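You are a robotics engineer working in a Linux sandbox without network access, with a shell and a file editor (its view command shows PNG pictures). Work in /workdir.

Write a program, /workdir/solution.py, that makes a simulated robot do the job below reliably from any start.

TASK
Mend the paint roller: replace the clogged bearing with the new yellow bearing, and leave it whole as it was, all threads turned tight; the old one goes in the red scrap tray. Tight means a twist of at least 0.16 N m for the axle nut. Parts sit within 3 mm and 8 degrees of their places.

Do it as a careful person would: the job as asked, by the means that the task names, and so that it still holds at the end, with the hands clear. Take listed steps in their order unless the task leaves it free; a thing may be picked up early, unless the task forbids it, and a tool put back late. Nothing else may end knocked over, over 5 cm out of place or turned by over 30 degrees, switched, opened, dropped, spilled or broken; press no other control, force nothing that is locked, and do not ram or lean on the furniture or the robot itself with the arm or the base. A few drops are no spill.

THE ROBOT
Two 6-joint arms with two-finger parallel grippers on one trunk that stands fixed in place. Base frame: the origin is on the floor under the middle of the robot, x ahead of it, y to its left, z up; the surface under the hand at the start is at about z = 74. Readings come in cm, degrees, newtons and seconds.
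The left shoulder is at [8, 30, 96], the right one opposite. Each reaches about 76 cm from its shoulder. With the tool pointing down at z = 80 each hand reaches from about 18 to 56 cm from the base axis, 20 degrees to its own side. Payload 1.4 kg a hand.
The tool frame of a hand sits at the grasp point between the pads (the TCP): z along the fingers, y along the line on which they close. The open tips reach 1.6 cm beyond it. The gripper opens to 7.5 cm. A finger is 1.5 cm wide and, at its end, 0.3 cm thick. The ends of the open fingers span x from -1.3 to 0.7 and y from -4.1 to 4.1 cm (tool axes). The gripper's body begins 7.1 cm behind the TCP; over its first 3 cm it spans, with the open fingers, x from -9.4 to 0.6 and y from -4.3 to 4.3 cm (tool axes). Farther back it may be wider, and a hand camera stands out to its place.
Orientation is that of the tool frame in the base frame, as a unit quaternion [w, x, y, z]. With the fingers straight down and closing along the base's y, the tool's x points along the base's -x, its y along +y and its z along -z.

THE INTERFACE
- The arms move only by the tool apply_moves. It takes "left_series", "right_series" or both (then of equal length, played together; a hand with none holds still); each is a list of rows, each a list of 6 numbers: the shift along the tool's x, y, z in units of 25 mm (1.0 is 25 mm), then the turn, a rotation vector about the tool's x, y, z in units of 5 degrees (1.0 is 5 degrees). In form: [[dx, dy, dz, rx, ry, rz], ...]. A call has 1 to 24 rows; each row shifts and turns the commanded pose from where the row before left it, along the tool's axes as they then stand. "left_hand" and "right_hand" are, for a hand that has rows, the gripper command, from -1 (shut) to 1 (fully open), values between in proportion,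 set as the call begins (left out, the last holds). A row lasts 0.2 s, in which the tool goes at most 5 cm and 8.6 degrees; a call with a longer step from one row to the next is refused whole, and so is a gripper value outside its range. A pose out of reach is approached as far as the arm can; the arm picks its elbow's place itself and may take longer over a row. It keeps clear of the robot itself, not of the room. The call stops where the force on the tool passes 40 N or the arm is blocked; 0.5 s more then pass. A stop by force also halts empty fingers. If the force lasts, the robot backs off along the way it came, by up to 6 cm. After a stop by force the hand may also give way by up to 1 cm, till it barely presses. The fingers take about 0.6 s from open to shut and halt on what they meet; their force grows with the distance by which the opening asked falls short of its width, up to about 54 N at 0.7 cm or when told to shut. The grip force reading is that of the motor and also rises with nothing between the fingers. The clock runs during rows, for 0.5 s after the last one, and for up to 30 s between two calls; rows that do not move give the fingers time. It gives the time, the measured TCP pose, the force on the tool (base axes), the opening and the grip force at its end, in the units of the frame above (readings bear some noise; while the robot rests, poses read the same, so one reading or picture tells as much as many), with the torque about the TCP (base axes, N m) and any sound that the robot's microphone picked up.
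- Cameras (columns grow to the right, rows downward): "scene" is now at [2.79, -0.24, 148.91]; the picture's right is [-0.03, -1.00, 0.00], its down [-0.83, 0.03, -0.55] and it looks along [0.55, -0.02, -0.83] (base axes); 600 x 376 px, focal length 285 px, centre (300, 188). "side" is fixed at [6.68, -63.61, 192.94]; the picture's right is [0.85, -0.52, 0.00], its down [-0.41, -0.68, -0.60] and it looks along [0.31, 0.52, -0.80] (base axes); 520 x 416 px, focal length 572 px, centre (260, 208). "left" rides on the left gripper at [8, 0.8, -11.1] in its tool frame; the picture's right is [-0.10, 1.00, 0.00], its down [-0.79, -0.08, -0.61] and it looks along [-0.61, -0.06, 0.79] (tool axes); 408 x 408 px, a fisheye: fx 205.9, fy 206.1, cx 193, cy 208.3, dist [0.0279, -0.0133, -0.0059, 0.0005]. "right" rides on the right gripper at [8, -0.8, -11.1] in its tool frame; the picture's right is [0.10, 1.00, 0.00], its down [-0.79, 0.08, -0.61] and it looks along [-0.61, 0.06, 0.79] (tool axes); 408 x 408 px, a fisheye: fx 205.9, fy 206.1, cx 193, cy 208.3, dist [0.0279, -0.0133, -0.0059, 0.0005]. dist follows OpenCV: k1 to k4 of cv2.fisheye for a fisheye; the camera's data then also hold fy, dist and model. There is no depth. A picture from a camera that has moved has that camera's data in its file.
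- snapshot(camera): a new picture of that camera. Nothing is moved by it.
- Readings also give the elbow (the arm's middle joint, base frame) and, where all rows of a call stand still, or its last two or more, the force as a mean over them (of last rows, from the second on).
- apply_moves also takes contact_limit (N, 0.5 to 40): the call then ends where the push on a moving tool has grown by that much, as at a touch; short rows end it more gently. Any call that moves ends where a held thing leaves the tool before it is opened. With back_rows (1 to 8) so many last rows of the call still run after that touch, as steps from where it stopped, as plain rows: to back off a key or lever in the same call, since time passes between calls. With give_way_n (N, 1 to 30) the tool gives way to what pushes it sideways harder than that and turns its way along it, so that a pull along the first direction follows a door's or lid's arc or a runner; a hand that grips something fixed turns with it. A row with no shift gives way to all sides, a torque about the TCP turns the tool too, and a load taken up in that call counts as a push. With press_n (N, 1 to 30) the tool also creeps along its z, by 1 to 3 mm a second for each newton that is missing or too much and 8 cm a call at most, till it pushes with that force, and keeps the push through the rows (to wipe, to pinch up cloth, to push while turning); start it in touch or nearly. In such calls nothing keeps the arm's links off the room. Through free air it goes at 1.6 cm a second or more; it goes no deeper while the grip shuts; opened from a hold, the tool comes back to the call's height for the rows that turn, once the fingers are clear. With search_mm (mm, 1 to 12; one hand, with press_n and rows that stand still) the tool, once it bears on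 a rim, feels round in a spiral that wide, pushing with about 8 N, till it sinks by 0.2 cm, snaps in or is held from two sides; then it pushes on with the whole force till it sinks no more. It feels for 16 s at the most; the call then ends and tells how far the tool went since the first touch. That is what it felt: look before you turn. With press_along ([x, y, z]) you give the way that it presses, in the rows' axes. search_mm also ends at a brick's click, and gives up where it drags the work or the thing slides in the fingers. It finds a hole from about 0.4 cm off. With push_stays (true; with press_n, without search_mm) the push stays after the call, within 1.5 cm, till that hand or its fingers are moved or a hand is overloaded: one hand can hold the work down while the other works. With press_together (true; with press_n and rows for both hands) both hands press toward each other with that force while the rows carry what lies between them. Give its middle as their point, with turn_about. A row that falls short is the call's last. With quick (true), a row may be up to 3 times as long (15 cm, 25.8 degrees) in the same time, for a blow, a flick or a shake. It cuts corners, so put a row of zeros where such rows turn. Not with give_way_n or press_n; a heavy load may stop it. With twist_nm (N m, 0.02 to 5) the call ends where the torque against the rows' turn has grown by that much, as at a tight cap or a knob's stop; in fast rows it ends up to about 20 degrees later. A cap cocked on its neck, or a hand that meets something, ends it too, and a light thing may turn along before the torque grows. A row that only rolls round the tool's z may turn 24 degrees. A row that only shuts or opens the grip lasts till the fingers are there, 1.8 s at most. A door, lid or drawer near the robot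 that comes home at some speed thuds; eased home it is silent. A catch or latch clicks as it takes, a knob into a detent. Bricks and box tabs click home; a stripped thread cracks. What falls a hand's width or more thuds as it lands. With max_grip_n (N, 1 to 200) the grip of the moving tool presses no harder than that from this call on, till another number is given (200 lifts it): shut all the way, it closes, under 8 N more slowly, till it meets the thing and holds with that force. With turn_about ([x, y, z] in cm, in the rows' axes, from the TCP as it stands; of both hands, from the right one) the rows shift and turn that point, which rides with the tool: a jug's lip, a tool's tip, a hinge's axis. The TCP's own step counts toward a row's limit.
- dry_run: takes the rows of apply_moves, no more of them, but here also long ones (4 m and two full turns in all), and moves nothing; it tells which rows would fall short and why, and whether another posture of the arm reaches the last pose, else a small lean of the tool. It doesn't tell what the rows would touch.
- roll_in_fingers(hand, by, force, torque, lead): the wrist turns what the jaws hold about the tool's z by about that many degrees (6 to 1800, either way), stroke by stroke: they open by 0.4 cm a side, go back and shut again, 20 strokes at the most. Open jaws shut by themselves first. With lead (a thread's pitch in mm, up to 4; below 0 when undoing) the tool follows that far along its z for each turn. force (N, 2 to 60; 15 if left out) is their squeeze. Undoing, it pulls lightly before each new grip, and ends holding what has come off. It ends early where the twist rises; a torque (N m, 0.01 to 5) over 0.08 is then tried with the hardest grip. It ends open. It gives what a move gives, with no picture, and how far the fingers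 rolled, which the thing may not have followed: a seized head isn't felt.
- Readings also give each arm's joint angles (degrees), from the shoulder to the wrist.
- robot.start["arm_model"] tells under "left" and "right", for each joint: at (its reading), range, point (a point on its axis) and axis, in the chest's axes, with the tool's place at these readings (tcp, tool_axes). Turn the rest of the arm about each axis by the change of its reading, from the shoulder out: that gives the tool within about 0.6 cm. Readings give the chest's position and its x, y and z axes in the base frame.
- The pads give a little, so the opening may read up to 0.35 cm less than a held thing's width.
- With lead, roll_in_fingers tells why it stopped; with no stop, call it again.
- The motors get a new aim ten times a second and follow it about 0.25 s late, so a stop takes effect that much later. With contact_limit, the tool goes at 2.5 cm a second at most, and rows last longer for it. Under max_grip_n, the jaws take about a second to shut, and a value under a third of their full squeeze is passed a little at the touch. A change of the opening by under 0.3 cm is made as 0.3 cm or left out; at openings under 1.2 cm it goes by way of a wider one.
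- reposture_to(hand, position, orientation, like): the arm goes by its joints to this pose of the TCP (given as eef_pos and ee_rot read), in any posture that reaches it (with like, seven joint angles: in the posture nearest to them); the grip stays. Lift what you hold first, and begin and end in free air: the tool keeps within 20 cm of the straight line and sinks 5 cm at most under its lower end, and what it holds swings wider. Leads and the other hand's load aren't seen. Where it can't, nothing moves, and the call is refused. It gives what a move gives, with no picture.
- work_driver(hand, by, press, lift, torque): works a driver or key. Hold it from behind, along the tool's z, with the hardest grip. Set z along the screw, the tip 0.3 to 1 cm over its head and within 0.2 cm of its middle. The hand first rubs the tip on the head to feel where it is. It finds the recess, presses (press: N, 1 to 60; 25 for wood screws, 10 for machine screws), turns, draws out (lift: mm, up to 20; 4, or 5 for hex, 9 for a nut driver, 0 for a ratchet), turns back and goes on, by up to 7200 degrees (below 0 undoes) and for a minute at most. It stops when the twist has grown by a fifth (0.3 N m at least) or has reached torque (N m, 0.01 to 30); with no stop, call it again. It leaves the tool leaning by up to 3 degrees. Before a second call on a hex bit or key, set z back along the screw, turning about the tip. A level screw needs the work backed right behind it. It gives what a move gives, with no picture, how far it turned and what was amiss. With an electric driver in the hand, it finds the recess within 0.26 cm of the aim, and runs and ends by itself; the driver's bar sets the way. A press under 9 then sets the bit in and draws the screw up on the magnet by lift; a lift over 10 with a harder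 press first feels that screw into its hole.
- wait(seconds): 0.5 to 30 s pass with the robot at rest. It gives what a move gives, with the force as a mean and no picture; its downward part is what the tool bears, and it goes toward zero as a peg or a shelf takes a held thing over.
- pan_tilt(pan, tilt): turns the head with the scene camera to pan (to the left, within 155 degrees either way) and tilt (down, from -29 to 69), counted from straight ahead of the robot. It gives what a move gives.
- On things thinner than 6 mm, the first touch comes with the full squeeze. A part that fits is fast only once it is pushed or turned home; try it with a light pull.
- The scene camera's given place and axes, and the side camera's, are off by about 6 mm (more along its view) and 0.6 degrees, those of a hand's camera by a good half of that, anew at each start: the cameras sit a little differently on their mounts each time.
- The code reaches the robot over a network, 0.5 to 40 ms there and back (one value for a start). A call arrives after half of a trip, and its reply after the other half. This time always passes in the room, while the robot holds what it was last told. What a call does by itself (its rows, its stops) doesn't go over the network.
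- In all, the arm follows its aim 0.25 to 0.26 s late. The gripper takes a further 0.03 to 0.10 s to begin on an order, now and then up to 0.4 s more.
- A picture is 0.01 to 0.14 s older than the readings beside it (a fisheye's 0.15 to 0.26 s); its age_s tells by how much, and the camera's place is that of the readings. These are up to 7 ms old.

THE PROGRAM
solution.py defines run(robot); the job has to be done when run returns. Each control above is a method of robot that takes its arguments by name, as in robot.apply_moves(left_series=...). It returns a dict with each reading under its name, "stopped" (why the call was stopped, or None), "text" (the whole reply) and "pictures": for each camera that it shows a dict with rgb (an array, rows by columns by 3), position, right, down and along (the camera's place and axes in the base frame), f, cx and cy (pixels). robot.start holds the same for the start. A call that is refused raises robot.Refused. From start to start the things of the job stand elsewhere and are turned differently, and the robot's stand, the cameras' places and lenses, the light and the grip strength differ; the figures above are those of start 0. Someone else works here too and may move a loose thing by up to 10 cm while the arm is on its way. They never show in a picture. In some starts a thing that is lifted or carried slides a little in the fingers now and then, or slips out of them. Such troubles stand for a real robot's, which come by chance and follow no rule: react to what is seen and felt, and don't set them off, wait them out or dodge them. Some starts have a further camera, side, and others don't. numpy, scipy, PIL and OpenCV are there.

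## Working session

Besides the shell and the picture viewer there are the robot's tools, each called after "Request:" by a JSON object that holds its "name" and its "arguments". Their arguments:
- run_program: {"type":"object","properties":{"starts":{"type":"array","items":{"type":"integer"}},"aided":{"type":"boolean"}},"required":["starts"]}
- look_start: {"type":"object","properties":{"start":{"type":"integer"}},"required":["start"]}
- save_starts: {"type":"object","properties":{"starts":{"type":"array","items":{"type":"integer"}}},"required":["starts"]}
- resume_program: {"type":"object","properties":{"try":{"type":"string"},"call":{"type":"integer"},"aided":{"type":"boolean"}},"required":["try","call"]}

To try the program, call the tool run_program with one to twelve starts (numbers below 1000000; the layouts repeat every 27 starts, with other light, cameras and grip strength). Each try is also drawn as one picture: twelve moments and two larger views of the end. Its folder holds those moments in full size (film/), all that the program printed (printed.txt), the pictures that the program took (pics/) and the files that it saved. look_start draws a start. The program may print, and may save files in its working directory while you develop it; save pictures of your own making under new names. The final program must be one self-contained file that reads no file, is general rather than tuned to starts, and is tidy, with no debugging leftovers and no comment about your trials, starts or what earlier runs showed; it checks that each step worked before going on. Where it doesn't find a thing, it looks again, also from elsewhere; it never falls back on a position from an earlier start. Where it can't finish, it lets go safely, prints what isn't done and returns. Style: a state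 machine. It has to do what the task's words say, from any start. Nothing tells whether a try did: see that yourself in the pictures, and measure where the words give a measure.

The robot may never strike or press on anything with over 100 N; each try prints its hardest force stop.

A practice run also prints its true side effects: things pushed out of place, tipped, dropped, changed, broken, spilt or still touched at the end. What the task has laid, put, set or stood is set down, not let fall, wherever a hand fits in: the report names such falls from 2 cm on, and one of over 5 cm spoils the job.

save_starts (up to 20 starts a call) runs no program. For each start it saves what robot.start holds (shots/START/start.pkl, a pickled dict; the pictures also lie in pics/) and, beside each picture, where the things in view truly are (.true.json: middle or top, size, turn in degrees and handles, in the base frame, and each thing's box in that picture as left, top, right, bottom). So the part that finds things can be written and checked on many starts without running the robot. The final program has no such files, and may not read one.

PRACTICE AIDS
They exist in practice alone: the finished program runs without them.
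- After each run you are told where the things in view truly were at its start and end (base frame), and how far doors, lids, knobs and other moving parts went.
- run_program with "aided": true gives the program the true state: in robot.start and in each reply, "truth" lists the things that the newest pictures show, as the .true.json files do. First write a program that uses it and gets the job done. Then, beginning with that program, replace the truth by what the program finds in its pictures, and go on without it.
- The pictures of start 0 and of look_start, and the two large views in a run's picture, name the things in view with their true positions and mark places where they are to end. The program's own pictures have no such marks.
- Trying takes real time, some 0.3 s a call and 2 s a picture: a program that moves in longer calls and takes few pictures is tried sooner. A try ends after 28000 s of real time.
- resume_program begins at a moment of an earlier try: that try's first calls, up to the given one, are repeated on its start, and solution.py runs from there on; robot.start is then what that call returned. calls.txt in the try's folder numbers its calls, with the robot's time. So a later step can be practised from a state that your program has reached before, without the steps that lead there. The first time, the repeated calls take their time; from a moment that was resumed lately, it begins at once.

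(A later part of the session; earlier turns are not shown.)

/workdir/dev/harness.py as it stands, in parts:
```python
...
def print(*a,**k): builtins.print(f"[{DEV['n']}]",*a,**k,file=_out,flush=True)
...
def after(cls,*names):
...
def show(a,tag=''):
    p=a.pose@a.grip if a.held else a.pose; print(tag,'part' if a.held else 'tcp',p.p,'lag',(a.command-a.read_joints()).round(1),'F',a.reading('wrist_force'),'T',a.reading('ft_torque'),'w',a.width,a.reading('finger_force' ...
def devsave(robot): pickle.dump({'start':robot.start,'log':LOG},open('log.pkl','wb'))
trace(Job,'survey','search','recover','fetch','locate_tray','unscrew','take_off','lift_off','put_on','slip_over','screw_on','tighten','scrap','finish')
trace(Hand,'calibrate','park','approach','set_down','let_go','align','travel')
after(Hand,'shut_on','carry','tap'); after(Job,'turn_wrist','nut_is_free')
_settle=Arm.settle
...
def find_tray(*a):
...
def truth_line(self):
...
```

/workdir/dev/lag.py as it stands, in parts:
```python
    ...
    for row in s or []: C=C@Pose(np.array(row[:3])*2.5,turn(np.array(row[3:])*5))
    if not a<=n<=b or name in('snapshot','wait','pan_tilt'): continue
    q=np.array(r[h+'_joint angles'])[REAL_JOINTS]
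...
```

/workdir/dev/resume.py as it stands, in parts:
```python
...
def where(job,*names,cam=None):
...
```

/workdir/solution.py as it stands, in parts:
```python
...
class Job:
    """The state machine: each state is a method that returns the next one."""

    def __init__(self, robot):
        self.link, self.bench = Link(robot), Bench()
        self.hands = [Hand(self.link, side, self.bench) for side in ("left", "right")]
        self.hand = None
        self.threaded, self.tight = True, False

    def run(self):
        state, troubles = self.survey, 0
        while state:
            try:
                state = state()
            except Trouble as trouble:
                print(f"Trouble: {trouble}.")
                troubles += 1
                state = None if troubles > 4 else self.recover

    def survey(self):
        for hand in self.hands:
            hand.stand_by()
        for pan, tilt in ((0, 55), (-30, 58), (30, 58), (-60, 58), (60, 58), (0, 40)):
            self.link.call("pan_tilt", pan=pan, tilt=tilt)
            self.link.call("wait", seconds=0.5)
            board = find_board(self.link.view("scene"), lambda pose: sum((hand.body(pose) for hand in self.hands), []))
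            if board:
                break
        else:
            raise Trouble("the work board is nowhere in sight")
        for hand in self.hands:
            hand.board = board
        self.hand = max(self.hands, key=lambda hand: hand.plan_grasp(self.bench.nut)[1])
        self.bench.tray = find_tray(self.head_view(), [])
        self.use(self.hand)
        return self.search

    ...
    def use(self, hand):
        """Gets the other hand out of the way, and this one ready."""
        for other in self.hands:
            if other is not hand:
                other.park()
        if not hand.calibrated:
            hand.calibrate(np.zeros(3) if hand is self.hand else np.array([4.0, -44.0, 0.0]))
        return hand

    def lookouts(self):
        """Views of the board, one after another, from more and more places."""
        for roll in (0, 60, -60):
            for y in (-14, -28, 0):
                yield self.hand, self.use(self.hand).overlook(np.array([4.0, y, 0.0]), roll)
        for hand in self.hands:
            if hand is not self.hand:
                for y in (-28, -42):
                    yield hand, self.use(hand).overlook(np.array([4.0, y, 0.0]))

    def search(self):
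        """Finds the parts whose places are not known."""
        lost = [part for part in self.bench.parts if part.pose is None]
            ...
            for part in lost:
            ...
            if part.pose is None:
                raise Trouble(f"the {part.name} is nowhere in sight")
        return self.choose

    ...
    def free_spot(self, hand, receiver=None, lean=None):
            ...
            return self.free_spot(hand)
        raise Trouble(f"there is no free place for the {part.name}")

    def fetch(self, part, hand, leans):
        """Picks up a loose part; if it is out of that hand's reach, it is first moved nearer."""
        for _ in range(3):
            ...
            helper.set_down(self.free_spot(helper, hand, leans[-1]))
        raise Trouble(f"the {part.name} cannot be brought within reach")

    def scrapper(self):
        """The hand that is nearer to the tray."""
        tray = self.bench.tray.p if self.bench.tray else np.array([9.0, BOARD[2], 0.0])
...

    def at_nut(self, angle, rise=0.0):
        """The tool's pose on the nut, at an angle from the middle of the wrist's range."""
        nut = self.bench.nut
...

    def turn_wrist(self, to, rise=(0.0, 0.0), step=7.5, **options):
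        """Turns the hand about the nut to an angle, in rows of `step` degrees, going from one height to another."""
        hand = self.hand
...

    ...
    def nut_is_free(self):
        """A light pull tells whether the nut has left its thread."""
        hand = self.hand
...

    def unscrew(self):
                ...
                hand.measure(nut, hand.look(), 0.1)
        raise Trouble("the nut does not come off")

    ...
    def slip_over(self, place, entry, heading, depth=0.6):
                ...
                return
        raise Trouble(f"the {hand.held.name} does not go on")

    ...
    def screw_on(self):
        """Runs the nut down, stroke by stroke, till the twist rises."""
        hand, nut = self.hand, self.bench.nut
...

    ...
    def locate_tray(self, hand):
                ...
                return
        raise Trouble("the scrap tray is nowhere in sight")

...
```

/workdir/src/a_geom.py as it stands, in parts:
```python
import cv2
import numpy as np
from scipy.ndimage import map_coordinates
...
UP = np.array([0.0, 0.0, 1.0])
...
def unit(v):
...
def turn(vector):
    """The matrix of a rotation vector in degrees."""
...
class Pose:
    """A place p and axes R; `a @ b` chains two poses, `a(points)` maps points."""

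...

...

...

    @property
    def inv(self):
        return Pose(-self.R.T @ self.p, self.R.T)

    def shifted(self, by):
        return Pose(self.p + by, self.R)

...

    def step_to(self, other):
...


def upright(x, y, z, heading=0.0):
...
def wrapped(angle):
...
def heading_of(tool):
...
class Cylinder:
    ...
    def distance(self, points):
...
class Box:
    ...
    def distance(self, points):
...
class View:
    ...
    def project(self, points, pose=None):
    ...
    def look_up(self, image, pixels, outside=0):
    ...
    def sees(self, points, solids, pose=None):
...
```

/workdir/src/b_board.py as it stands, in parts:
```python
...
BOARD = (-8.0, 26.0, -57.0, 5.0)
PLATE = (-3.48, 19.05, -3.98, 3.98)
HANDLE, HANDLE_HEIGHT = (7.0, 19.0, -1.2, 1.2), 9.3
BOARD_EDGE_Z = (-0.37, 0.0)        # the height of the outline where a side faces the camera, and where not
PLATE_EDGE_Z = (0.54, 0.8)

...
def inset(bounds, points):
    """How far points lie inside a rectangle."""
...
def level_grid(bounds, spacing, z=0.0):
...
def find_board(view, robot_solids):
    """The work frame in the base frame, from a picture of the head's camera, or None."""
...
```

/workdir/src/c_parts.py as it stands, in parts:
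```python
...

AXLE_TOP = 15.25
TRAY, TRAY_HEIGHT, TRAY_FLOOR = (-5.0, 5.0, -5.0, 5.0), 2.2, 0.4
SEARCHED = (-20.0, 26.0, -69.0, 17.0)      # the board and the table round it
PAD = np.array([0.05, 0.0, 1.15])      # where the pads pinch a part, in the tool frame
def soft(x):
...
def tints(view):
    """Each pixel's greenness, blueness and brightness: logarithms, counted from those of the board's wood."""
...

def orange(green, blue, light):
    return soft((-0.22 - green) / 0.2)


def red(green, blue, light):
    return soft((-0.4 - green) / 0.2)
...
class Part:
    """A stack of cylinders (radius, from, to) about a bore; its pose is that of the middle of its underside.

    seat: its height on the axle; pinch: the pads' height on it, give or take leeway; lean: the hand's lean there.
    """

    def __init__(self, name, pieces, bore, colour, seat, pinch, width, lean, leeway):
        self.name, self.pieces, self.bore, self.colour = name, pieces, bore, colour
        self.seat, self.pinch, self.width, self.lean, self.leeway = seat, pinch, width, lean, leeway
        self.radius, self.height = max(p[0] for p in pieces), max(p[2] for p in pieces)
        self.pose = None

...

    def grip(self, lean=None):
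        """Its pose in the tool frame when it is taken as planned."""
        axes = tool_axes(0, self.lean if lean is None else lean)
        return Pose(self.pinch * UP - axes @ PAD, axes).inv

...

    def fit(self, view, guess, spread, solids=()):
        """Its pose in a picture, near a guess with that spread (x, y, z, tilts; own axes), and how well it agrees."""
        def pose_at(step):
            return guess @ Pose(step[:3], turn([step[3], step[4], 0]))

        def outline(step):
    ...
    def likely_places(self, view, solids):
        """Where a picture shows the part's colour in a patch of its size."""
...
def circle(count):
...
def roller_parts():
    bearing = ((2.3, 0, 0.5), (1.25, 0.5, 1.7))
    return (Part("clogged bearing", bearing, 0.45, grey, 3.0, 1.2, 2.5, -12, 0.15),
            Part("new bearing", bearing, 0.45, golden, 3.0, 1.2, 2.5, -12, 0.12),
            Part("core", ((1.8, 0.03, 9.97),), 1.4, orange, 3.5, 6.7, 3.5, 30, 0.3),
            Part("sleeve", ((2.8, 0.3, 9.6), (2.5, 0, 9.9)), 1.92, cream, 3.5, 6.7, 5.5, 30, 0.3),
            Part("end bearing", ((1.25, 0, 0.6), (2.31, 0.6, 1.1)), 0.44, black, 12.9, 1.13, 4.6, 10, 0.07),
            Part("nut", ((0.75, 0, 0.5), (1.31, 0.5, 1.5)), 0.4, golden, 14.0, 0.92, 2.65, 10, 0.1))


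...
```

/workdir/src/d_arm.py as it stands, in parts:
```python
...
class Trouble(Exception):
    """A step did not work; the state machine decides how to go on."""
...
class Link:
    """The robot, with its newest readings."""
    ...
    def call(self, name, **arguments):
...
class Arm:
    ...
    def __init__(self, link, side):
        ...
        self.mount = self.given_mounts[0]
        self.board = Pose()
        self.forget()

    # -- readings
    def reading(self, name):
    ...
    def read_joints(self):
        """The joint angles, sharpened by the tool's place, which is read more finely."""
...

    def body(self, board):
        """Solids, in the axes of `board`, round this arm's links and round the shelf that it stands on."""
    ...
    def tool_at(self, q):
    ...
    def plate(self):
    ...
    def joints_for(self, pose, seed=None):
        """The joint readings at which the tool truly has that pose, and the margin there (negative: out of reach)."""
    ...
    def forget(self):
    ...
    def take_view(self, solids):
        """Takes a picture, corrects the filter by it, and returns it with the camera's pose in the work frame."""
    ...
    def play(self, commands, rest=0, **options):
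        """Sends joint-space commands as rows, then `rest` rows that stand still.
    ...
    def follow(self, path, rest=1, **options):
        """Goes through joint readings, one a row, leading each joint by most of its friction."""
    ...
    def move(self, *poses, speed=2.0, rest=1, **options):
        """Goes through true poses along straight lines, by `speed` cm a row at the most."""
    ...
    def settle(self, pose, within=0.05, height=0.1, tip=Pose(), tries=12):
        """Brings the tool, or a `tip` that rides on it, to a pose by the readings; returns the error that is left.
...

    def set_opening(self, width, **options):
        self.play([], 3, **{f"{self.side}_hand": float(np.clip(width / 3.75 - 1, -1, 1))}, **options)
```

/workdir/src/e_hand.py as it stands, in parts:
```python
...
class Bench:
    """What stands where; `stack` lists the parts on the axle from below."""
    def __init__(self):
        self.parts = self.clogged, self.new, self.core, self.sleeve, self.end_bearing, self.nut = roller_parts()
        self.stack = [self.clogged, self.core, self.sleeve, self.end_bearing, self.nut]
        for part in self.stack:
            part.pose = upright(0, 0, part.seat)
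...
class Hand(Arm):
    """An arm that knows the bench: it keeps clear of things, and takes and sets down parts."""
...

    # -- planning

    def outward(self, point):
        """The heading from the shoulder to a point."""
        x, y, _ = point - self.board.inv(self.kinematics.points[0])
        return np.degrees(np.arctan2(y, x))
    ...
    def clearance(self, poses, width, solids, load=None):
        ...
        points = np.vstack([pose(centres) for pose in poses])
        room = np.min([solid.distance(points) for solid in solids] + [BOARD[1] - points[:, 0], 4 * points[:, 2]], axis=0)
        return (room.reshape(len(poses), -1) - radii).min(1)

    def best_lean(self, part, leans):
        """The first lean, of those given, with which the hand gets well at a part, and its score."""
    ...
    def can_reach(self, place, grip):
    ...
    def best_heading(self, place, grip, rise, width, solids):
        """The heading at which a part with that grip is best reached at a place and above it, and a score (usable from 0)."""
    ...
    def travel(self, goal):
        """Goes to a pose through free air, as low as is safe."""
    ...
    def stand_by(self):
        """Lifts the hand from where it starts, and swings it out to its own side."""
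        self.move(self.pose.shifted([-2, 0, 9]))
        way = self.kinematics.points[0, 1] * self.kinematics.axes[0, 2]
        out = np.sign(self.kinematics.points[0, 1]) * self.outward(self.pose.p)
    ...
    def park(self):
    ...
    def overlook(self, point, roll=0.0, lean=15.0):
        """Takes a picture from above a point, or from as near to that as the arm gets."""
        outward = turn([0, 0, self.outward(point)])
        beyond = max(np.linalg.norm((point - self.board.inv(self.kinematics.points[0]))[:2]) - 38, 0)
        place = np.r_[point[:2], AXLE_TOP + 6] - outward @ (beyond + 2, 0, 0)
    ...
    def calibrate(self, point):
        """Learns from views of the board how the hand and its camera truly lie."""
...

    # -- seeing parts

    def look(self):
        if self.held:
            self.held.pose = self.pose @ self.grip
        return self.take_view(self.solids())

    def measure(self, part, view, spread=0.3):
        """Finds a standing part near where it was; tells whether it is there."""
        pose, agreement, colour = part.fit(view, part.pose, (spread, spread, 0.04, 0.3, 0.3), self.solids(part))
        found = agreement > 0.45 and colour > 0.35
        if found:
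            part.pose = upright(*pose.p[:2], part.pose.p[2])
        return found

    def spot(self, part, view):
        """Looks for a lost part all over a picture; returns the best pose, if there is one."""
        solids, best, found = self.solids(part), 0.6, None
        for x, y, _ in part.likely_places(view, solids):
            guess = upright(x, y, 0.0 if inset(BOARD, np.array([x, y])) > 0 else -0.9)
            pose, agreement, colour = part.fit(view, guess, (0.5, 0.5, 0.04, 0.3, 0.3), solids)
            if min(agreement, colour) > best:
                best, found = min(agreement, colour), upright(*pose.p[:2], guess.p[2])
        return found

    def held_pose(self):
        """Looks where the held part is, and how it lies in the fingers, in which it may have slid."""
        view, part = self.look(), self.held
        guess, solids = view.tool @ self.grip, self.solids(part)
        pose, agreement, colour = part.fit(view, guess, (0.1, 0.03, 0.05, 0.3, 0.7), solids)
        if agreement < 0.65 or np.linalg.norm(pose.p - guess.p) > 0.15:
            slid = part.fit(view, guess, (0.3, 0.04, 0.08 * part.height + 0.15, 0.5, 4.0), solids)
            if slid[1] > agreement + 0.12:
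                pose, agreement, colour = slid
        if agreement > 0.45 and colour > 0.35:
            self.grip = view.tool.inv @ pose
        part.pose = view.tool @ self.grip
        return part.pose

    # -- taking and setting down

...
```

```bash
cd /workdir && python3 - <<'E'
import re
def sub(path, pairs):
    s=open(path).read()
    for a,b in pairs:
        assert s.count(a)==1,(path,a,s.count(a))
        s=s.replace(a,b)
    open(path,'w').write(s)

sub('src/c_parts.py',[
('''def orange(green, blue, light):
    return soft((-0.22 - green) / 0.2)


''',''),
('''    seat: its height on the axle; pinch: the pads' height on it, give or take leeway; lean: the hand's lean there.
    """

    def __init__(self, name, pieces, bore, colour, seat, pinch, width, lean, leeway):
        self.name, self.pieces, self.bore, self.colour = name, pieces, bore, colour
        self.seat, self.pinch, self.width, self.lean, self.leeway = seat, pinch, width, lean, leeway
        self.radius, self.height = max(p[0] for p in pieces), max(p[2] for p in pieces)
''','''    seat: its height on the axle; pinch: the pads' height on it; width: the opening that is read on it;
    lean: the hand's lean there; wall: for a tube that is pinched by its wall, how far that is from its middle.
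    """

    def __init__(self, name, pieces, bore, colour, seat, pinch, width, lean, wall=0.0):
        self.name, self.pieces, self.bore, self.colour = name, pieces, bore, colour
        self.seat, self.pinch, self.width, self.lean, self.wall = seat, pinch, width, lean, wall
        self.radius, self.height = max(p[0] for p in pieces), max(p[2] for p in pieces)
        self.opening = width + (1.0 if wall else 2.1)
'''),
('return Pose(self.pinch * UP - axes @ PAD, axes).inv','return Pose((0, self.wall, self.pinch) - axes @ PAD, axes).inv'),
('''    def fit(self, view, guess, spread, solids=()):
        """Its pose in a picture, near a guess with that spread (x, y, z, tilts; own axes), and how well it agrees."""
        def pose_at(step):
            return guess @ Pose(step[:3], turn([step[3], step[4], 0]))
''','''    def fit(self, view, guess, spread, solids=(), pivot=0.0):
        """Its pose in a picture, the share of its outline that agrees, and how well its colour does.

        The guess has that spread along its own axes, and about its x and y at the height `pivot`.
        """
        def pose_at(step):
            return guess @ Pose(step[:3] + pivot * UP, turn([step[3], step[4], 0])) @ Pose(-pivot * UP)
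'''),
('''    bearing = ((2.3, 0, 0.5), (1.25, 0.5, 1.7))
    return (Part("clogged bearing", bearing, 0.45, grey, 3.0, 1.2, 2.5, -12, 0.15),
            Part("new bearing", bearing, 0.45, golden, 3.0, 1.2, 2.5, -12, 0.12),
            Part("core", ((1.8, 0.03, 9.97),), 1.4, orange, 3.5, 6.7, 3.5, 30, 0.3),
            Part("sleeve", ((2.8, 0.3, 9.6), (2.5, 0, 9.9)), 1.92, cream, 3.5, 6.7, 5.5, 30, 0.3),
            Part("end bearing", ((1.25, 0, 0.6), (2.31, 0.6, 1.1)), 0.44, black, 12.9, 1.13, 4.6, 10, 0.07),
            Part("nut", ((0.75, 0, 0.5), (1.31, 0.5, 1.5)), 0.4, golden, 14.0, 0.92, 2.65, 10, 0.1))
''','''    """The sleeve counts as one part with the core inside it: the fingers pinch both their walls."""
    bearing = ((2.3, 0, 0.5), (1.25, 0.5, 1.7))
    return (Part("clogged bearing", bearing, 0.45, grey, 3.0, 1.2, 2.4, -12),
            Part("new bearing", bearing, 0.45, golden, 3.0, 1.2, 2.4, -12),
            Part("sleeve", ((2.8, 0.3, 9.6), (2.5, 0, 9.9)), 1.92, cream, 3.5, 9.55, 1.3, 20, wall=2.1),
            Part("end bearing", ((1.25, 0, 0.6), (2.31, 0.6, 1.1)), 0.44, black, 12.9, 1.07, 4.5, 10),
            Part("nut", ((0.75, 0, 0.5), (1.31, 0.5, 1.5)), 0.4, golden, 14.0, 0.92, 2.55, 10))
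'''),
])
sub('src/d_arm.py',[
('''        self.board = Pose()
        self.forget()
''','''        self.board, self.opening = Pose(), 7.5
        self.forget()
'''),
('''    def set_opening(self, width, **options):
''','''    def set_opening(self, width, **options):
        self.opening = width
'''),
])
E
grep -h "after shut_on" runs/023_start*/out.txt runs/025*/out.txt | sed 's/.* w //' | awk '{printf "%.1f\n",$1}' | sort -n | uniq -c | tr '\n' ';'; echo; grep -h -A40 "\] scrap" runs/023_start5/out.txt | tail -22 | cut -c1-170
```

```text
      2 1.2;      3 1.3;      2 1.4;     57 2.4;    118 2.5;    143 2.6;      4 3.4;     10 3.5;      9 4.3;      2 4.4;      7 4.5;      8 4.6;      2 5.3;      6 5.4;     10 5.5;
[1013]      fit clogged bearing [ -3.62 -36.16  -0.02] tilt 0.1 moved [ 0.2  -0.04 -0.02] agree 0.72 col 0.99 | err [0.18 0.14 0.03] tilt 0 foot 0.0
[1017]      fit clogged bearing [ -3.59 -36.07  -0.04] tilt 0.1 moved [ 0.03  0.09 -0.04] agree 0.75 col 0.90 | err [0.21 0.24 0.01] tilt 0 foot 0.0
[1030]       settle 12 calls [ 0.17 -0.14 -0.08] -> [ 0.13 -0.1   0.04] 0.9 deg
[1032]     after shut_on tcp [ -3.85 -36.01   2.32] lag [-0.1  0.1 -0.2  0.1  0.   0.2] F [0.7, -0.7, -0.6] T [0.01, 0.01, 0.03] w 2.4 18.7
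[1034]      fit clogged bearing [ -3.72 -35.83  -0.05] tilt 0.0 moved [-0.13  0.23 -0.05] agree 0.56 col 0.69 | err [ 0.28  0.27 -0.1 ] tilt 0 foot 0.0
[1035]     after carry part [ -3.84 -36.24   2.21] lag [-0.3 -1.  -1.   0.6  0.3 -0.3] F [-0.1, 0.9, -3.4] T [0.03, -0.05, -0.05] w 2.4 18.5
[1037]      fit clogged bearing [ -3.98 -36.16   2.13] tilt 0.8 moved [-0.01 -0.03 -0.03] agree 0.47 col 0.73 | err [ 0.24  0.05 -0.02] tilt 0 foot 2.2
[1037]      fit clogged bearing [ -3.84 -36.07   1.94] tilt 2.2 moved [ 0.13  0.06 -0.23] agree 0.63 col 0.73 | err [ 0.39  0.15 -0.21] tilt 0 foot 2.2
[1037]  set_down [  7.84 -51.69   0.4 ] 0.15
[1037]   travel [  7.55 -51.98   5.42]
[1041]      fit clogged bearing [  7.77 -51.61   2.9 ] tilt 0.2 moved [0.02 0.   0.  ] agree 0.63 col 0.79 | err [ 0.47  0.29 -0.35] tilt 2 foot 3.1
[1041]      fit clogged bearing [  7.4  -51.98   3.32] tilt 1.3 moved [-0.36 -0.36  0.43] agree 0.77 col 0.68 | err [ 0.12 -0.07  0.07] tilt 2 foot 3.1
[1042]     after carry part [  7.77 -51.64   1.21] lag [-0.2  0.9  0.3 -0.7 -0.7 -0. ] F [-3.4, 0.1, 2.5] T [-0.03, 0.08, -0.02] w 2.4 18.8
[1042]       settle 0 calls [ 0.07 -0.05 -0.21] -> [ 0.07 -0.05 -0.21] 0.4 deg
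[1043]     after carry part [  7.81 -51.77   0.58] lag [-0.3  1.3  0.3 -1.1 -0.7  0.3] F [1.7, 0.7, 4.9] T [-0.12, 0.23, -0.01] w 2.4 19.0
[1045]      fit clogged bearing [  7.77 -51.81   0.61] tilt 0.3 moved [-0.02 -0.02  0.02] agree 0.67 col 0.55 | err [ 0.08 -0.01  0.06] tilt 3 foot 0.3
[1045]   let_go [  7.77 -51.81   0.4 ]
[1049]      fit clogged bearing [  7.67 -51.44   0.4 ] tilt 0.1 moved [-0.1   0.37 -0.  ] agree 0.70 col 0.97 | err [0.17 0.06 0.05] tilt 0 foot 0.4
[1049] finish
[1049]  park
[1049]  park
[1049]   travel [-10.94 -70.66  22.54]
```

```bash
cd /workdir && python3 - <<'E'
s=open('src/e_hand.py').read()
def rep(a,b):
    global s
    assert s.count(a)==1,(a,s.count(a)); s=s.replace(a,b)
rep('''        self.parts = self.clogged, self.new, self.core, self.sleeve, self.end_bearing, self.nut = roller_parts()
        self.stack = [self.clogged, self.core, self.sleeve, self.end_bearing, self.nut]
''','''        self.parts = self.clogged, self.new, self.sleeve, self.end_bearing, self.nut = roller_parts()
        self.stack = [self.clogged, self.sleeve, self.end_bearing, self.nut]
        self.mended = [self.new, self.sleeve, self.end_bearing, self.nut]
''')
rep('''    # -- planning

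''','''    def floor(self, points, margin=0.0):
        """The height of the table, the board or the base plate under points, or within a margin of them."""
        on_board, on_plate = inset(BOARD, points) > -margin, inset(PLATE, self.plate.inv(points)) > -margin
        return np.where(on_plate, PLATE_TOP, np.where(on_board, 0.0, TABLE_TOP))

    # -- planning

''')
rep('''        room = np.min([solid.distance(points) for solid in solids] + [BOARD[1] - points[:, 0], 4 * points[:, 2]], axis=0)
''','''        limits = [BOARD[1] - points[:, 0], 4 * (points[:, 2] - self.floor(points, 0.5))]
        room = np.min([solid.distance(points) for solid in solids] + limits, axis=0)
''')
s=s[:s.index('    # -- seeing parts')]+'''    # -- seeing parts

    def look(self):
        if self.held:
            self.held.pose = self.pose @ self.grip
        return self.take_view(self.solids())

    def measure(self, part, view, spread=0.3):
        """Finds a standing part near where it was, or near the axle if it is on it; tells whether it is there."""
        guess = part.pose
        if part in self.bench.stack:
            guess, spread = upright(*self.plate.p[:2], guess.p[2]), 0.13
        pose, agreement, colour = part.fit(view, guess, (spread, spread, 0.04, 0.3, 0.3), self.solids(part))
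        found = agreement > 0.45 and colour > 0.35
        part.pose = upright(*pose.p[:2], guess.p[2]) if found else guess
        return found

    def spot(self, part, view):
        """Looks for a lost part all over a picture; returns the best pose, if there is one."""
        solids, best, found = self.solids(part), 0.6, None
        for place in part.likely_places(view, solids):
            guess = upright(*place[:2], self.floor(place))
            pose, agreement, colour = part.fit(view, guess, (0.5, 0.5, 0.04, 0.3, 0.3), solids)
            if min(agreement, colour) > best:
                best, found = min(agreement, colour), upright(*pose.p[:2], guess.p[2])
        return found

    def held_pose(self):
        """Looks where the held part is, and how it lies in the fingers, in which it may have slid."""
        view, part = self.look(), self.held
        if not self.grips(part):
            raise Trouble(f"the {part.name} has slipped out of the fingers")
        guess, solids, sway = view.tool @ self.grip, self.solids(part), 1.0 if part.wall else 0.3
        pose, agreement, colour = part.fit(view, guess, (0.1, 0.04, 0.05, sway, 0.7), solids, part.pinch)
        if agreement < 0.65 or np.linalg.norm(pose.p - guess.p) > 0.15:
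            slid = part.fit(view, guess, (0.3, 0.05, 0.3, 2 * sway, 4.0), solids, part.pinch)
            if slid[1] > agreement + 0.12:
                pose, agreement, colour = slid
        if agreement > 0.45 and colour > 0.35:
            self.grip = view.tool.inv @ pose
        part.pose = view.tool @ self.grip
        return part.pose

    # -- taking and setting down

    def rise_for(self, part):
        """How far the hand has to rise from its grasp till the fingertips are above the part, and above the axle."""
        top = AXLE_TOP - part.pose.p[2] if part in self.bench.stack else part.height
        return max(top, part.height) - part.pinch + 2.0

    def plan_axle(self, part, grip):
        """As best_heading, for the way between a part's seat and above the axle."""
        beside = self.solids(part, *self.bench.stack)[1:]
        return self.best_heading(np.r_[self.plate.p[:2], part.seat], grip, ABOVE_AXLE - part.seat, part.opening, beside)

    def plan_grasp(self, part, lean=None):
        if part in self.bench.stack:
            return self.plan_axle(part, part.grip(lean))
        return self.best_heading(part.pose.p, part.grip(lean), self.rise_for(part), part.opening, self.solids(part))

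    def plan_release(self, place):
        part = self.held
        return self.best_heading(place, self.grip, 2.5, part.opening, self.solids(part))

    def hover_over(self, part, lean=None):
        """Brings the open fingers above a part, wherever it has got to; returns the heading."""
        for _ in range(5):
            heading, score = self.plan_grasp(part, lean)
            if score < 0:
                raise Trouble(f"the {self.side} hand cannot get at the {part.name}")
            expected = part.pose.p
            self.set_opening(part.opening)
            self.travel(upright(*expected + self.rise_for(part) * UP, heading) @ part.grip(lean).inv)
            if not self.measure(part, self.look()) and part not in self.bench.stack:
                break
            if np.linalg.norm(part.pose.p - expected) < 1.0:
                return heading
        raise Trouble(f"the {part.name} is not where it was")

    def approach(self, part, lean=None, higher=0.0):
        """Brings the open fingers round a part; tells whether they got down that far."""
        def grasp(above=0.0):
            return upright(*part.pose.p + (higher + above) * UP, heading) @ part.grip(lean).inv

        heading, ready = self.hover_over(part, lean), 1.6 if part.wall else 0.7
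        self.move(grasp(self.rise_for(part)), speed=0.4, rest=0)
        self.move(grasp(ready), speed=0.8)
        if not self.measure(part, self.look(), 0.15) and part not in self.bench.stack:
            raise Trouble(f"the {part.name} is not between the fingers")
        if part.wall:
            self.settle(grasp(ready), 0.08, 0.3)
        self.move(grasp(0.1), speed=0.2)
        return self.settle(grasp(), 0.12, 0.08, tries=8)[2] > -0.3

    def grips(self, part):
        return self.opening == 0 and abs(self.width - part.width) < 0.4

    def shut(self, force):
        """Shuts the fingers; a part that shifts between them may stop that early."""
        with suppress(Stopped):
            self.set_opening(0, max_grip_n=force)
        self.play([], 1, **{f"{self.side}_hand": -1.0})

    def hold(self, part):
        """Notes how a standing part lies in the fingers that have shut on it."""
        view, sway = self.look(), 2.0 if part.wall else 0.3
        part.pose = upright(*part.pose.p, heading_of(view.tool))
        pose = part.fit(view, part.pose, (0.13, 0.13, 0.04, sway, sway), self.solids(part), part.height / 2)[0]
        self.held, self.grip = part, view.tool.inv @ pose

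    def take(self, part, lean=None, higher=0.0):
        """Grasps a part; where the fingers meet something wider or narrower, they try higher or lower."""
        for _ in range(4):
            if self.approach(part, lean, higher):
                self.shut(20)
                if not self.grips(part):
                    higher += 0.2 * np.sign(self.width - part.width)
                else:
                    self.hold(part)
                    ahead, _, above = (self.grip.inv @ part.grip(lean))((0, 0, part.pinch)) - (part.pinch + higher) * UP
                    if abs(ahead) < 0.5 and abs(above) < 0.4:
                        return
            self.let_go(part, part.pose)
        raise Trouble(f"the fingers get no good hold of the {part.name}")

    def carry(self, pose, speed=0.6):
        self.move(pose @ self.grip.inv, speed=speed)

    def align(self, pose, within=0.06, looks=4):
        """Brings the held part to a pose by sight."""
        for _ in range(looks):
            self.settle(pose, 0.8 * within, 0.1 + within / 2, self.grip)
            error = self.held_pose().step_to(pose)
            if np.hypot(*error[:2]) < within and abs(error[2]) < 0.15 + within and np.hypot(*error[3:5]) < 1.0 + 4 * within:
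                break

    def tap(self, pose, depth):
        """Lowers the held part from just above a pose to below it; returns the height that it gets to.

        Only the shoulder moves, so that the other joints keep the aim by their friction.
        """
        q = self.joints_for(pose @ self.grip.inv)[0]
        down = np.eye(6)[1] / (pose.p[2] - (self.tool_at(q + np.eye(6)[1]) @ self.grip).p[2])
        above = self.tool_at(q - 0.3 * down) @ self.grip
        self.carry(above.shifted(0.1 * UP), 0.3)
        self.align(above, 0.06, 3)
        q = self.read_joints()
        way = (self.pose @ self.grip).p[2] - pose.p[2] + depth
        self.follow([q + d * down for d in np.linspace(0, way, 7)[1:]])
        felt = (self.pose @ self.grip).p[2]
        return max(felt, self.held_pose().p[2])

    def let_go(self, part, place):
        """Opens where the part stands, and rises clear of it."""
        tool = self.pose
        part.pose, self.held = upright(*place.p), None
        self.set_opening(part.opening)
        self.move(tool.shifted(self.rise_for(part) * UP), speed=0.8)

    def pick_up(self, part, lean=None):
        self.take(part, lean)
        self.carry(upright(*part.pose.p + 2.5 * UP, heading_of(self.pose)))
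        self.held_pose()

    def bring_over(self, place):
        """Carries the held part to just above a place; returns its pose on that place."""
        heading, score = self.plan_release(place)
        if score < 0:
            raise Trouble(f"the {self.side} hand cannot set the {self.held.name} down there")
        self.travel(upright(*place + 2.5 * UP, heading) @ self.grip.inv)
        return upright(*place, heading)

    def set_down(self, place, within=0.4):
        """Stands the held part on a place."""
        part, goal = self.held, self.bring_over(place)
        self.held_pose()
        self.carry(goal.shifted(0.7 * UP))
        self.settle(goal.shifted(0.6 * UP), within, 0.3, self.grip)
        self.carry(goal.shifted(-0.25 * UP), 0.25)
        self.let_go(part, upright(*self.held_pose().p[:2], place[2]))
        if not self.measure(part, self.look()):
            raise Trouble(f"the {part.name} does not stand where it was set down")

    def lower_and_open(self):
        """The last resort: lowers a held part where it is, till it touches something, and lets go."""
        if self.held:
            pose = self.pose @ self.grip
            with suppress(Stopped):
                self.move(self.pose.shifted((self.floor(pose.p) - pose.p[2]) * UP), speed=0.4, contact_limit=6)
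            self.let_go(self.held, self.pose @ self.grip)
'''
open('src/e_hand.py','w').write(s)

s=open('src/a_geom.py').read()
rep('import cv2\n','from contextlib import suppress\n\nimport cv2\n'); open('src/a_geom.py','w').write(s)
s=open('src/b_board.py').read()
rep('HANDLE, HANDLE_HEIGHT =','TABLE_TOP, PLATE_TOP = -0.9, 0.8\nHANDLE, HANDLE_HEIGHT ='); rep('PLATE_EDGE_Z = (0.54, 0.8)','PLATE_EDGE_Z = (0.54, PLATE_TOP)'); open('src/b_board.py','w').write(s)
s=open('src/c_parts.py').read()
rep('AXLE_TOP = 15.25\n','AXLE_TOP, HUB_TOP = 15.25, 4.7\nABOVE_AXLE = AXLE_TOP + 1.5\n'); open('src/c_parts.py','w').write(s)
E
cat > src/f_job.py <<'E'


# ---------------------------------------------------------------- the job

THREAD = 0.87                    # how far the nut rises till it is off
STROKE = 150.0                   # the wrist's turn, in degrees, between two grips of the nut
RISE = 0.15 * STROKE / 360       # the nut's way in a stroke
TIGHT, TIGHT_ENOUGH = 0.34, 0.28       # twists as they are read, with up to 0.1 N m of the wrist's own friction
CENTRED = 0.2                    # how far from the axle the sleeve may be seen
MOST_TROUBLES = 12


class Job:
    """The state machine: each state is a method that returns the next one."""

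    def __init__(self, robot):
        self.link, self.bench = Link(robot), Bench()
        self.hands = [Hand(self.link, side, self.bench) for side in ("left", "right")]
        self.hand = None                   # the one that works on the roller
        self.threaded, self.tight, self.strokes = True, False, 0
        self.misplaced, self.reseats = None, 0         # a part on the axle that has to be put on anew
        self.entry = None                  # where, from the plate's middle, parts have been found to go on the axle

    def run(self):
        state, troubles = self.survey, 0
        while state:
            try:
                state = state()
            except (Trouble, np.linalg.LinAlgError) as trouble:
                print(f"Trouble: {trouble}.")
                troubles += 1
                state = self.recover if troubles <= MOST_TROUBLES else self.give_up

    def choose(self):
        """Picks the next step by what is on the axle."""
        bench = self.bench
        if bench.stack != bench.mended[:len(bench.stack)] or self.misplaced in bench.stack:
            return self.unscrew if self.threaded else self.take_off
        if bench.stack != bench.mended:
            return self.put_on
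        if not self.tight:
            return self.screw_on
        return self.finish if bench.in_tray else self.scrap

    # -- finding things

    def survey(self):
        for hand in self.hands:
            hand.stand_by()
        for pan, tilt in ((0, 55), (-30, 58), (30, 58), (-60, 58), (60, 58), (0, 40)):
            self.link.call("pan_tilt", pan=pan, tilt=tilt)
            self.link.call("wait", seconds=0.5)
            view = self.link.view("scene")
            board = find_board(view, lambda pose: sum((hand.body(pose) for hand in self.hands), []))
            if board:
                break
        else:
            raise Trouble("the work board is nowhere in sight")
        for hand in self.hands:
            hand.board = board
        view.pose = board.inv @ view.pose
        self.bench.tray = find_tray(view, [])
        self.hand = max(self.hands, key=lambda hand: hand.plan_grasp(self.bench.nut)[1])
        self.use(self.hand)
        return self.search

    def use(self, hand):
        """Gets the other hand out of the way, and this one ready."""
        for other in self.hands:
            if other is not hand:
                other.park()
        if not hand.calibrated:
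            hand.calibrate(np.zeros(3) if hand is self.hand else np.array([4.0, -44.0, 0.0]))
        return hand

    def lookouts(self):
        """Views of the board, one after another, from more and more places."""
        for roll in (0, 60, -60):
            for y in (-14, -28, 0):
                yield self.hand, self.use(self.hand).overlook(np.array([4.0, y, 0.0]), roll)
        for hand in self.hands:
            if hand is not self.hand:
                for y in (-28, -42):
                    yield hand, self.use(hand).overlook(np.array([4.0, y, 0.0]))

    def search(self):
        """Finds the parts whose places are not known."""
        lost = [part for part in self.bench.parts if part.pose is None]
        for hand, view in self.lookouts() if lost else ():
            for part in lost:
                part.pose = part.pose or hand.spot(part, view)
            if all(part.pose for part in lost):
                break
        for part in lost:
            if part.pose is None:
                raise Trouble(f"the {part.name} is nowhere in sight")
        return self.choose

    def seen_on_axle(self, part, height):
        """Looks from above, from up to three sides, whether a part is the top one on the axle."""
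        hand = self.use(self.hand)
        part.pose = upright(*hand.plate.p[:2], height)
        return any(hand.measure(part, hand.overlook(np.zeros(3), roll), 0.13) for roll in (0, 50, -50))

    def inspect(self):
        """Checks what is known against fresh views: a part may have been moved, or have fallen on the axle."""
        bench = self.bench
        while bench.stack and not self.seen_on_axle(bench.stack[-1], bench.stack[-1].pose.p[2]):
            bench.stack.pop().pose = None
            self.threaded = self.tight = False
        view = self.hand.overlook(np.array([4.0, -14.0, 0.0]))
        for part in bench.parts:
            if part.pose is None and len(bench.stack) < 4 and part.seat == bench.mended[len(bench.stack)].seat:
                if self.seen_on_axle(part, part.seat + THREAD * (part is bench.nut)):
                    bench.stack.append(part)
                else:
                    part.pose = None
            elif part.pose and part not in bench.stack and not (part is bench.clogged and bench.in_tray):
                if not self.hand.measure(part, view):
                    part.pose = None
        return self.search

    # -- when something has gone wrong

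    def empty(self, hand):
        """Sets down what a hand holds, or notes that it is gone, and lifts the hand clear."""
        bench, part = self.bench, hand.held
        if part and hand.grips(part):
            if np.linalg.norm((hand.pose @ hand.grip).p[:2] - hand.plate.p[:2]) < 2:
                self.lift_clear(hand)
            return hand.set_down(self.free_spot(hand))
        if part:
            part.pose = hand.held = None
            bench.stack = [other for other in bench.stack if other is not part]
        if hand.opening == 0:
            hand.set_opening(hand.width + 1.0)
        if hand.calibrated and hand.pose.p[2] < ABOVE_AXLE + 2:
            hand.move(hand.pose.shifted(3 * UP), speed=0.8)

    def recover(self):
        if self.hand is None or not self.hand.calibrated:
            return self.survey
        if self.threaded and self.hand.held is self.bench.nut:
            self.hand.held = None
        for hand in self.hands:
            self.empty(hand)
        return self.inspect

    def give_up(self):
        bench = self.bench
        for hand in self.hands if self.hand else ():
            for step in (self.empty, Hand.lower_and_open, Hand.park):
                with suppress(Trouble, np.linalg.LinAlgError):
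                    step(hand)
        undone = [f"the {part.name} is not on the axle" for part in bench.mended if part not in bench.stack]
        undone += ["the nut is not tightened"] * (not self.tight) + ["the clogged bearing is not in the tray"] * (not bench.in_tray)
        print("Not done:", "; ".join(undone) or "the hands are not parked")

    # -- loose parts

    def free_spot(self, hand, receiver=None, lean=None):
        """A place with room round it for the part in a hand: near the axle, or where `receiver` gets it with that lean."""
        part = hand.held
        spots = level_grid((BOARD[0] + 4, 15, -44, PLATE[2] - 3.9), 1.0).reshape(-1, 3)
        things = [(p.pose.p, p.radius, p.height + p.pose.p[2]) for p in self.bench.parts if p is not part and p.pose]
        things += [(hand.plate((x, 0, 0)), 2.0, 10.0) for x in range(0, 20, 3)]
        things += [(self.bench.tray.p, 8.0, TRAY_HEIGHT)] if self.bench.tray else []
        room = np.min([(np.linalg.norm((spots - place)[:, :2], axis=1) - radius - part.radius)
                       / (9.0 if max(top, part.height) > 5 else 3.5) for place, radius, top in things], axis=0)
        centres = [h.shoulder for h in (hand, receiver)] if receiver else [hand.plate.p]
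        far = np.max([np.linalg.norm((spots - centre)[:, :2], axis=1) for centre in centres], axis=0)
        for spot in spots[np.argsort(far / 200 - np.minimum(room, 1.0))][:(room > 0.3).sum()]:
            if hand.can_reach(spot, hand.grip) and (not receiver or receiver.can_reach(spot, part.grip(lean))):
                if hand.plan_release(spot)[1] > 0.4:
                    return spot
        if receiver:
            return self.free_spot(hand)
        raise Trouble(f"there is no free place for the {part.name}")

    def fetch(self, part, hand, leans):
        """Picks up a loose part; if it is out of that hand's reach, it is first moved nearer."""
        for _ in range(3):
            lean, score = hand.best_lean(part, leans)
            if score >= 0:
                return self.use(hand).pick_up(part, lean)
            options = [(*h.best_lean(part, (part.lean, 10, 25, 40)), h) for h in (hand, *self.hands)]
            lean, score, helper = max(options, key=lambda option: option[1])
            self.use(helper).pick_up(part, lean)
            helper.set_down(self.free_spot(helper, hand, leans[-1]))
        raise Trouble(f"the {part.name} cannot be brought within reach")

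    # -- the nut

    def at_nut(self, angle, rise=0.0):
        """The tool's pose on the nut, at an angle from the middle of the wrist's range."""
        nut = self.bench.nut
        return upright(*nut.pose.p + rise * UP, self.hand.outward(nut.pose.p) + angle) @ nut.grip().inv

    def turn_wrist(self, to, rise=(0.0, 0.0), step=7.5, **options):
        """Turns the hand about the nut to an angle, in rows of `step` degrees, going from one height to another."""
        hand = self.hand
        now = wrapped(heading_of(hand.tool_at(hand.aim)) - hand.outward(self.bench.nut.pose.p))
        hand.move(*[self.at_nut(*row) for row in np.linspace((now, rise[0]), (to, rise[1]), int(abs(to - now) / step) + 2)],
                  speed=2.7, **options)

    def regrip_nut(self, angle):
        hand, nut = self.hand, self.bench.nut
        hand.set_opening(nut.width + 1.3)
        self.turn_wrist(angle, (0.5, 0.5))
        hand.move(self.at_nut(angle, 0.1), speed=0.2, rest=0)
        hand.settle(self.at_nut(angle), 0.12, 0.1)
        hand.shut(50)
        if not hand.grips(nut):
            raise Trouble("the fingers missed the nut")

    def measure_nut(self):
        """Corrects the nut's place by sight; returns its height over its seat, by its parallax against the end bearing."""
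        hand, nut, below = self.hand, self.bench.nut, self.bench.end_bearing
        view, z = hand.look(), nut.pose.p[2]
        if hand.measure(below, view):
            pose, agreement, _ = nut.fit(view, upright(*below.pose.p[:2], z), (0.04, 0.04, 0.4, 0.3, 0.3))
            z = pose.p[2] if agreement > 0.6 else z
        nut.pose.p[2] = np.clip((nut.pose.p[2] + z) / 2, nut.seat, nut.seat + THREAD + 0.1)
        hand.measure(nut, view)
        return z - nut.seat

    def nut_is_free(self):
        """A light pull tells whether the nut has left its thread."""
        hand = self.hand
        tool, before = hand.tool_at(hand.aim), hand.pose.p[2]
        hand.move(tool.shifted(0.7 * UP), speed=0.4)
        free = hand.pose.p[2] - before > 0.3
        if not free:
            hand.move(tool)
        return free

    def unscrew(self):
        hand, nut = self.hand, self.bench.nut
        self.tight = False
        hand.approach(nut)
        for count in range(36):
            self.regrip_nut(-STROKE / 2)
            self.turn_wrist(STROKE / 2, (0, RISE))
            nut.pose = nut.pose.shifted(RISE * UP)
            if nut.pose.p[2] > nut.seat + THREAD + 0.03 and count % 2 == 0:
                nut.pose.p[2] = nut.seat + THREAD + 0.04
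                hand.hold(nut)
                if self.nut_is_free():
                    self.threaded = False
                    return self.set_aside
                hand.held = None
            if count % 4 == 3:
                self.measure_nut()
        raise Trouble("the nut does not come off")

    def screw_on(self):
        """Runs the nut down, stroke by stroke, till the twist rises."""
        hand, nut = self.hand, self.bench.nut
        self.threaded = True
        if hand.held:
            hand.held, nut.pose = None, upright(*nut.pose.p[:2], nut.seat + THREAD - 0.1)
            hand.shut(50)
        else:
            hand.approach(nut)
            self.regrip_nut(STROKE / 2)
        for count in range(24):
            try:
                self.turn_wrist(-STROKE / 2, (-0.1, -0.1 - RISE), 7.5 if nut.pose.p[2] > nut.seat + 0.2 else 3.5, twist_nm=0.2)
            except Stopped:
                break
            nut.pose.p[2] = max(nut.pose.p[2] - RISE, nut.seat)
            if count % 3 == 0:
                self.measure_nut()
            self.regrip_nut(STROKE / 2)
        return self.tighten

    def tighten(self):
        """Turns the nut by small steps till the twist is there, or till the fingers roll over its corners."""
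        hand, nut, most = self.hand, self.bench.nut, 0.0
        hand.set_opening(nut.width + 1.3)
        hand.move(hand.pose.shifted(0.6 * UP), speed=0.3)
        self.measure_nut()
        self.regrip_nut(30)
        for angle in np.arange(28.5, -30, -1.5):
            self.turn_wrist(angle)
            twist = hand.reading("ft_torque")[2]
            most = max(most, twist)
            if most > TIGHT or most > max(TIGHT_ENOUGH, twist + 0.1):
                break
        hand.let_go(nut, nut.pose)
        if most < TIGHT_ENOUGH:
            self.strokes += 1
            if self.strokes % 4 == 0:
                raise Trouble("the nut does not get tight")
        elif self.measure_nut() > 0.4:
            self.misplaced = nut
            raise Trouble("the nut has jammed above its seat")
        else:
            self.tight = True
        return self.choose

    # -- taking the roller apart

    def take_off(self):
        part = self.bench.stack[-1]
        self.hand.take(part, higher=0.2 if part is self.bench.end_bearing else 0.0)
        return self.set_aside

    def lift_clear(self, hand):
        """Lifts the held part along the axle till it is seen above it."""
        part, heading = hand.held, heading_of(hand.pose)
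        if part.wall and (hand.pose @ hand.grip).p[2] < HUB_TOP:
            hand.carry(upright(*hand.plate.p[:2], HUB_TOP + 2, heading), 0.4)
            hand.held_pose()
        for _ in range(3):
            hand.carry(upright(*hand.plate.p[:2], ABOVE_AXLE, heading), 0.5)
            if hand.held_pose().p[2] > AXLE_TOP + 0.5:
                self.bench.stack = [other for other in self.bench.stack if other is not part]
                self.misplaced = None if part is self.misplaced else self.misplaced
                return
        raise Trouble(f"the {part.name} does not come off the axle")

    def set_aside(self):
        hand = self.hand
        self.lift_clear(hand)
        hand.set_down(self.free_spot(hand, self.scrapper(), 30) if hand.held is self.bench.clogged else self.free_spot(hand))
        return self.choose

    # -- putting it together

    def slip_over(self, place, edge, heading):
        """Lowers the held part past an edge at that height; where it catches, it lifts and tries beside. Returns where."""
        hand = self.hand
        through = edge - (0.22 if hand.held is self.bench.nut else 0.4)
        for count in range(28):
            spot = place + 0.07 * np.sqrt(count) * np.array([np.cos(2.4 * count), np.sin(2.4 * count)])
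            if hand.tap(upright(*spot, edge, heading), 0.8) < through:
                return spot
        raise Trouble(f"the {hand.held.name} does not go on")

    def put_on(self):
        """Fetches the next part and threads it on the axle; the sleeve also has to go over the bearing's hub."""
        hand, bench = self.hand, self.bench
        part = bench.mended[len(bench.stack)]
        self.fetch(part, hand, (part.lean,))
        heading, score = hand.plan_axle(part, hand.grip)
        if score < 0:
            raise Trouble(f"the {part.name} lies badly in the fingers")
        hand.travel(upright(*hand.plate.p[:2], ABOVE_AXLE, heading) @ hand.grip.inv)
        hand.held_pose()
        place = hand.plate.p[:2]
        if part is bench.sleeve:
            hand.align(upright(*place, AXLE_TOP + 1.0, heading), 0.3, 2)
            hand.carry(upright(*place, HUB_TOP + 1.2, heading))
            hand.held_pose()
            self.slip_over(place, HUB_TOP, heading)
        else:
            if self.entry is None:
                self.entry = 0.1 * unit((hand.shoulder - hand.plate.p)[:2])
            self.entry = self.slip_over(place + self.entry, AXLE_TOP, heading) - place
        bench.stack.append(part)
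        return self.screw_on if part is bench.nut else self.seat

    def seat(self):
        """Lowers the held part to its seat, lets go, and checks that it sits there."""
        hand, bench, part = self.hand, self.bench, self.hand.held
        goal = upright(*hand.plate.p[:2], part.seat, heading_of(hand.pose))
        above = 0.9 if part is bench.end_bearing else 0.4
        for _ in range(3):
            hand.carry(goal.shifted((above + 0.2) * UP), 0.4)
            hand.align(goal.shifted(above * UP), 0.1, 2)
            hand.carry(goal.shifted(-0.35 * UP), 0.2)
            if hand.held_pose().p[2] < part.seat + 0.35:
                break
        else:
            self.misplaced = bench.sleeve
            raise Trouble(f"the {part.name} does not get down to its seat")
        hand.let_go(part, goal)
        if not hand.measure(part, hand.look()):
            raise Trouble(f"the {part.name} is not seen on its seat")
        if part is bench.sleeve and np.linalg.norm((part.pose.p - hand.plate.p)[:2]) > CENTRED and self.reseats < 3:
            self.reseats += 1
            hand.take(part)
            return self.seat
        return self.choose

    # -- the scrap

    def scrapper(self):
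        """The hand that is nearer to the tray."""
        tray = self.bench.tray.p if self.bench.tray else np.array([9.0, BOARD[2], 0.0])
        return min(self.hands, key=lambda hand: np.linalg.norm(tray - hand.shoulder))

    def locate_tray(self, hand):
        bench = self.bench
        point = bench.tray.p if bench.tray else np.array([9.0, BOARD[2] + 8, 0.0])
        for roll, y in ((0, 0), (50, 0), (-50, 0), (0, 12)):
            tray = find_tray(hand.overlook(point + (0, y, 0), roll), hand.solids(bench.tray))
            if tray:
                bench.tray = tray
                return
        raise Trouble("the scrap tray is nowhere in sight")

    def tray_is_there(self, hand):
        view, ring = hand.look(), self.bench.tray(4 * circle(30) + TRAY_FLOOR * UP)
        ring = ring[view.sees(ring, hand.solids(self.bench.tray))]
        return len(ring) > 0 and view.look_up(red(*tints(view)), view.project(ring)).mean() > 0.75

    def scrap(self):
        bench, hand = self.bench, self.scrapper()
        self.locate_tray(self.use(hand))
        self.fetch(bench.clogged, hand, (10, 25, 35))
        for _ in range(3):
            hand.bring_over(bench.tray(TRAY_FLOOR * UP))
            if self.tray_is_there(hand):
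                break
            self.locate_tray(hand)
        hand.set_down(bench.tray(TRAY_FLOOR * UP), 0.15)
        if not self.tray_is_there(hand):
            raise Trouble("the clogged bearing is not seen in the tray")
        bench.in_tray = True
        return self.choose

    def finish(self):
        for hand in self.hands:
            hand.park()
        print("Done: the roller is whole with its new bearing, the nut is tight, and the clogged bearing is in the tray.")


def run(robot):
    Job(robot).run()
E
python3 - <<'E'
def sub(path, pairs):
    s=open(path).read()
    for a,b in pairs:
        assert s.count(a)==1,(path,a,s.count(a))
        s=s.replace(a,b)
    open(path,'w').write(s)
sub('/workdir/src/d_arm.py',[('''    def body(self, board):''','''    @property
    def shoulder(self):
        return self.board.inv(self.kinematics.points[0])

    def body(self, board):''')])
sub('/workdir/src/e_hand.py',[('x, y, _ = point - self.board.inv(self.kinematics.points[0])','x, y, _ = point - self.shoulder'),
('np.linalg.norm((point - self.board.inv(self.kinematics.points[0]))[:2])','np.linalg.norm((point - self.shoulder)[:2])'),
('''        self.move(self.pose.shifted([-2, 0, 9]))
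''','''        if self.resting is not None:
            return self.park()
        self.move(self.pose.shifted([-2, 0, 9]))
''')])
sub('/workdir/dev/harness.py',[("'take_off','lift_off','put_on','slip_over',","'take_off','set_aside','inspect','give_up','seat','put_on','slip_over',"),
("after(Hand,'shut_on','carry','tap'); after(Job,'turn_wrist','nut_is_free')","""after(Hand,'shut','carry','tap'); after(Job,'turn_wrist','nut_is_free')
def result(cls,*names):
    for name in names:
        def wrap(f,name=name):
            def g(self,*a,**k):
                r=f(self,*a,**k); print('    =',name,np.round(r,2) if r is not None else r); return r
            return g
        setattr(cls,name,wrap(getattr(cls,name)))
result(Hand,'approach','tap'); result(Job,'measure_nut','tray_is_there','seen_on_axle','slip_over')
_fin=Job.finish
def _fin2(self):
    r=_fin(self)
    if DEV['B']:
        self.link.call('pan_tilt',pan=0,tilt=55); self.link.view('scene'); truth_line(self)
        for t in DEV['truth']:
            if 'frame' in t['name'] or 'core' in t['name'] or 'tray' in t['name']: print('   TRUE',t['name'],DEV['B'].inv(t['centre']))
    return r
Job.finish=_fin2""")])
E
cat > dev/summ.sh <<'E'
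#!/bin/bash
cd /workdir; for d in runs/$1*; do echo "== $d: $(grep -c 'after tap' $d/out.txt) taps; $(grep -o '^\[[0-9]*\] \(unscrew\|take_off\|put_on\|seat\|screw_on\|tighten\|scrap\|finish\|search\|give_up\)' $d/out.txt | sed 's/\[//; s/\] \(...\).*/\1/' | tr '\n' ' ')"; grep "STOP\|SOUND\|Trouble\|Error\|Not done" $d/out.txt | grep -v "stopped in row.*torque grew" | cut -c1-130 | head -${2:-8}; done
E
dev/build.sh && echo ok
```

```text
ok
```

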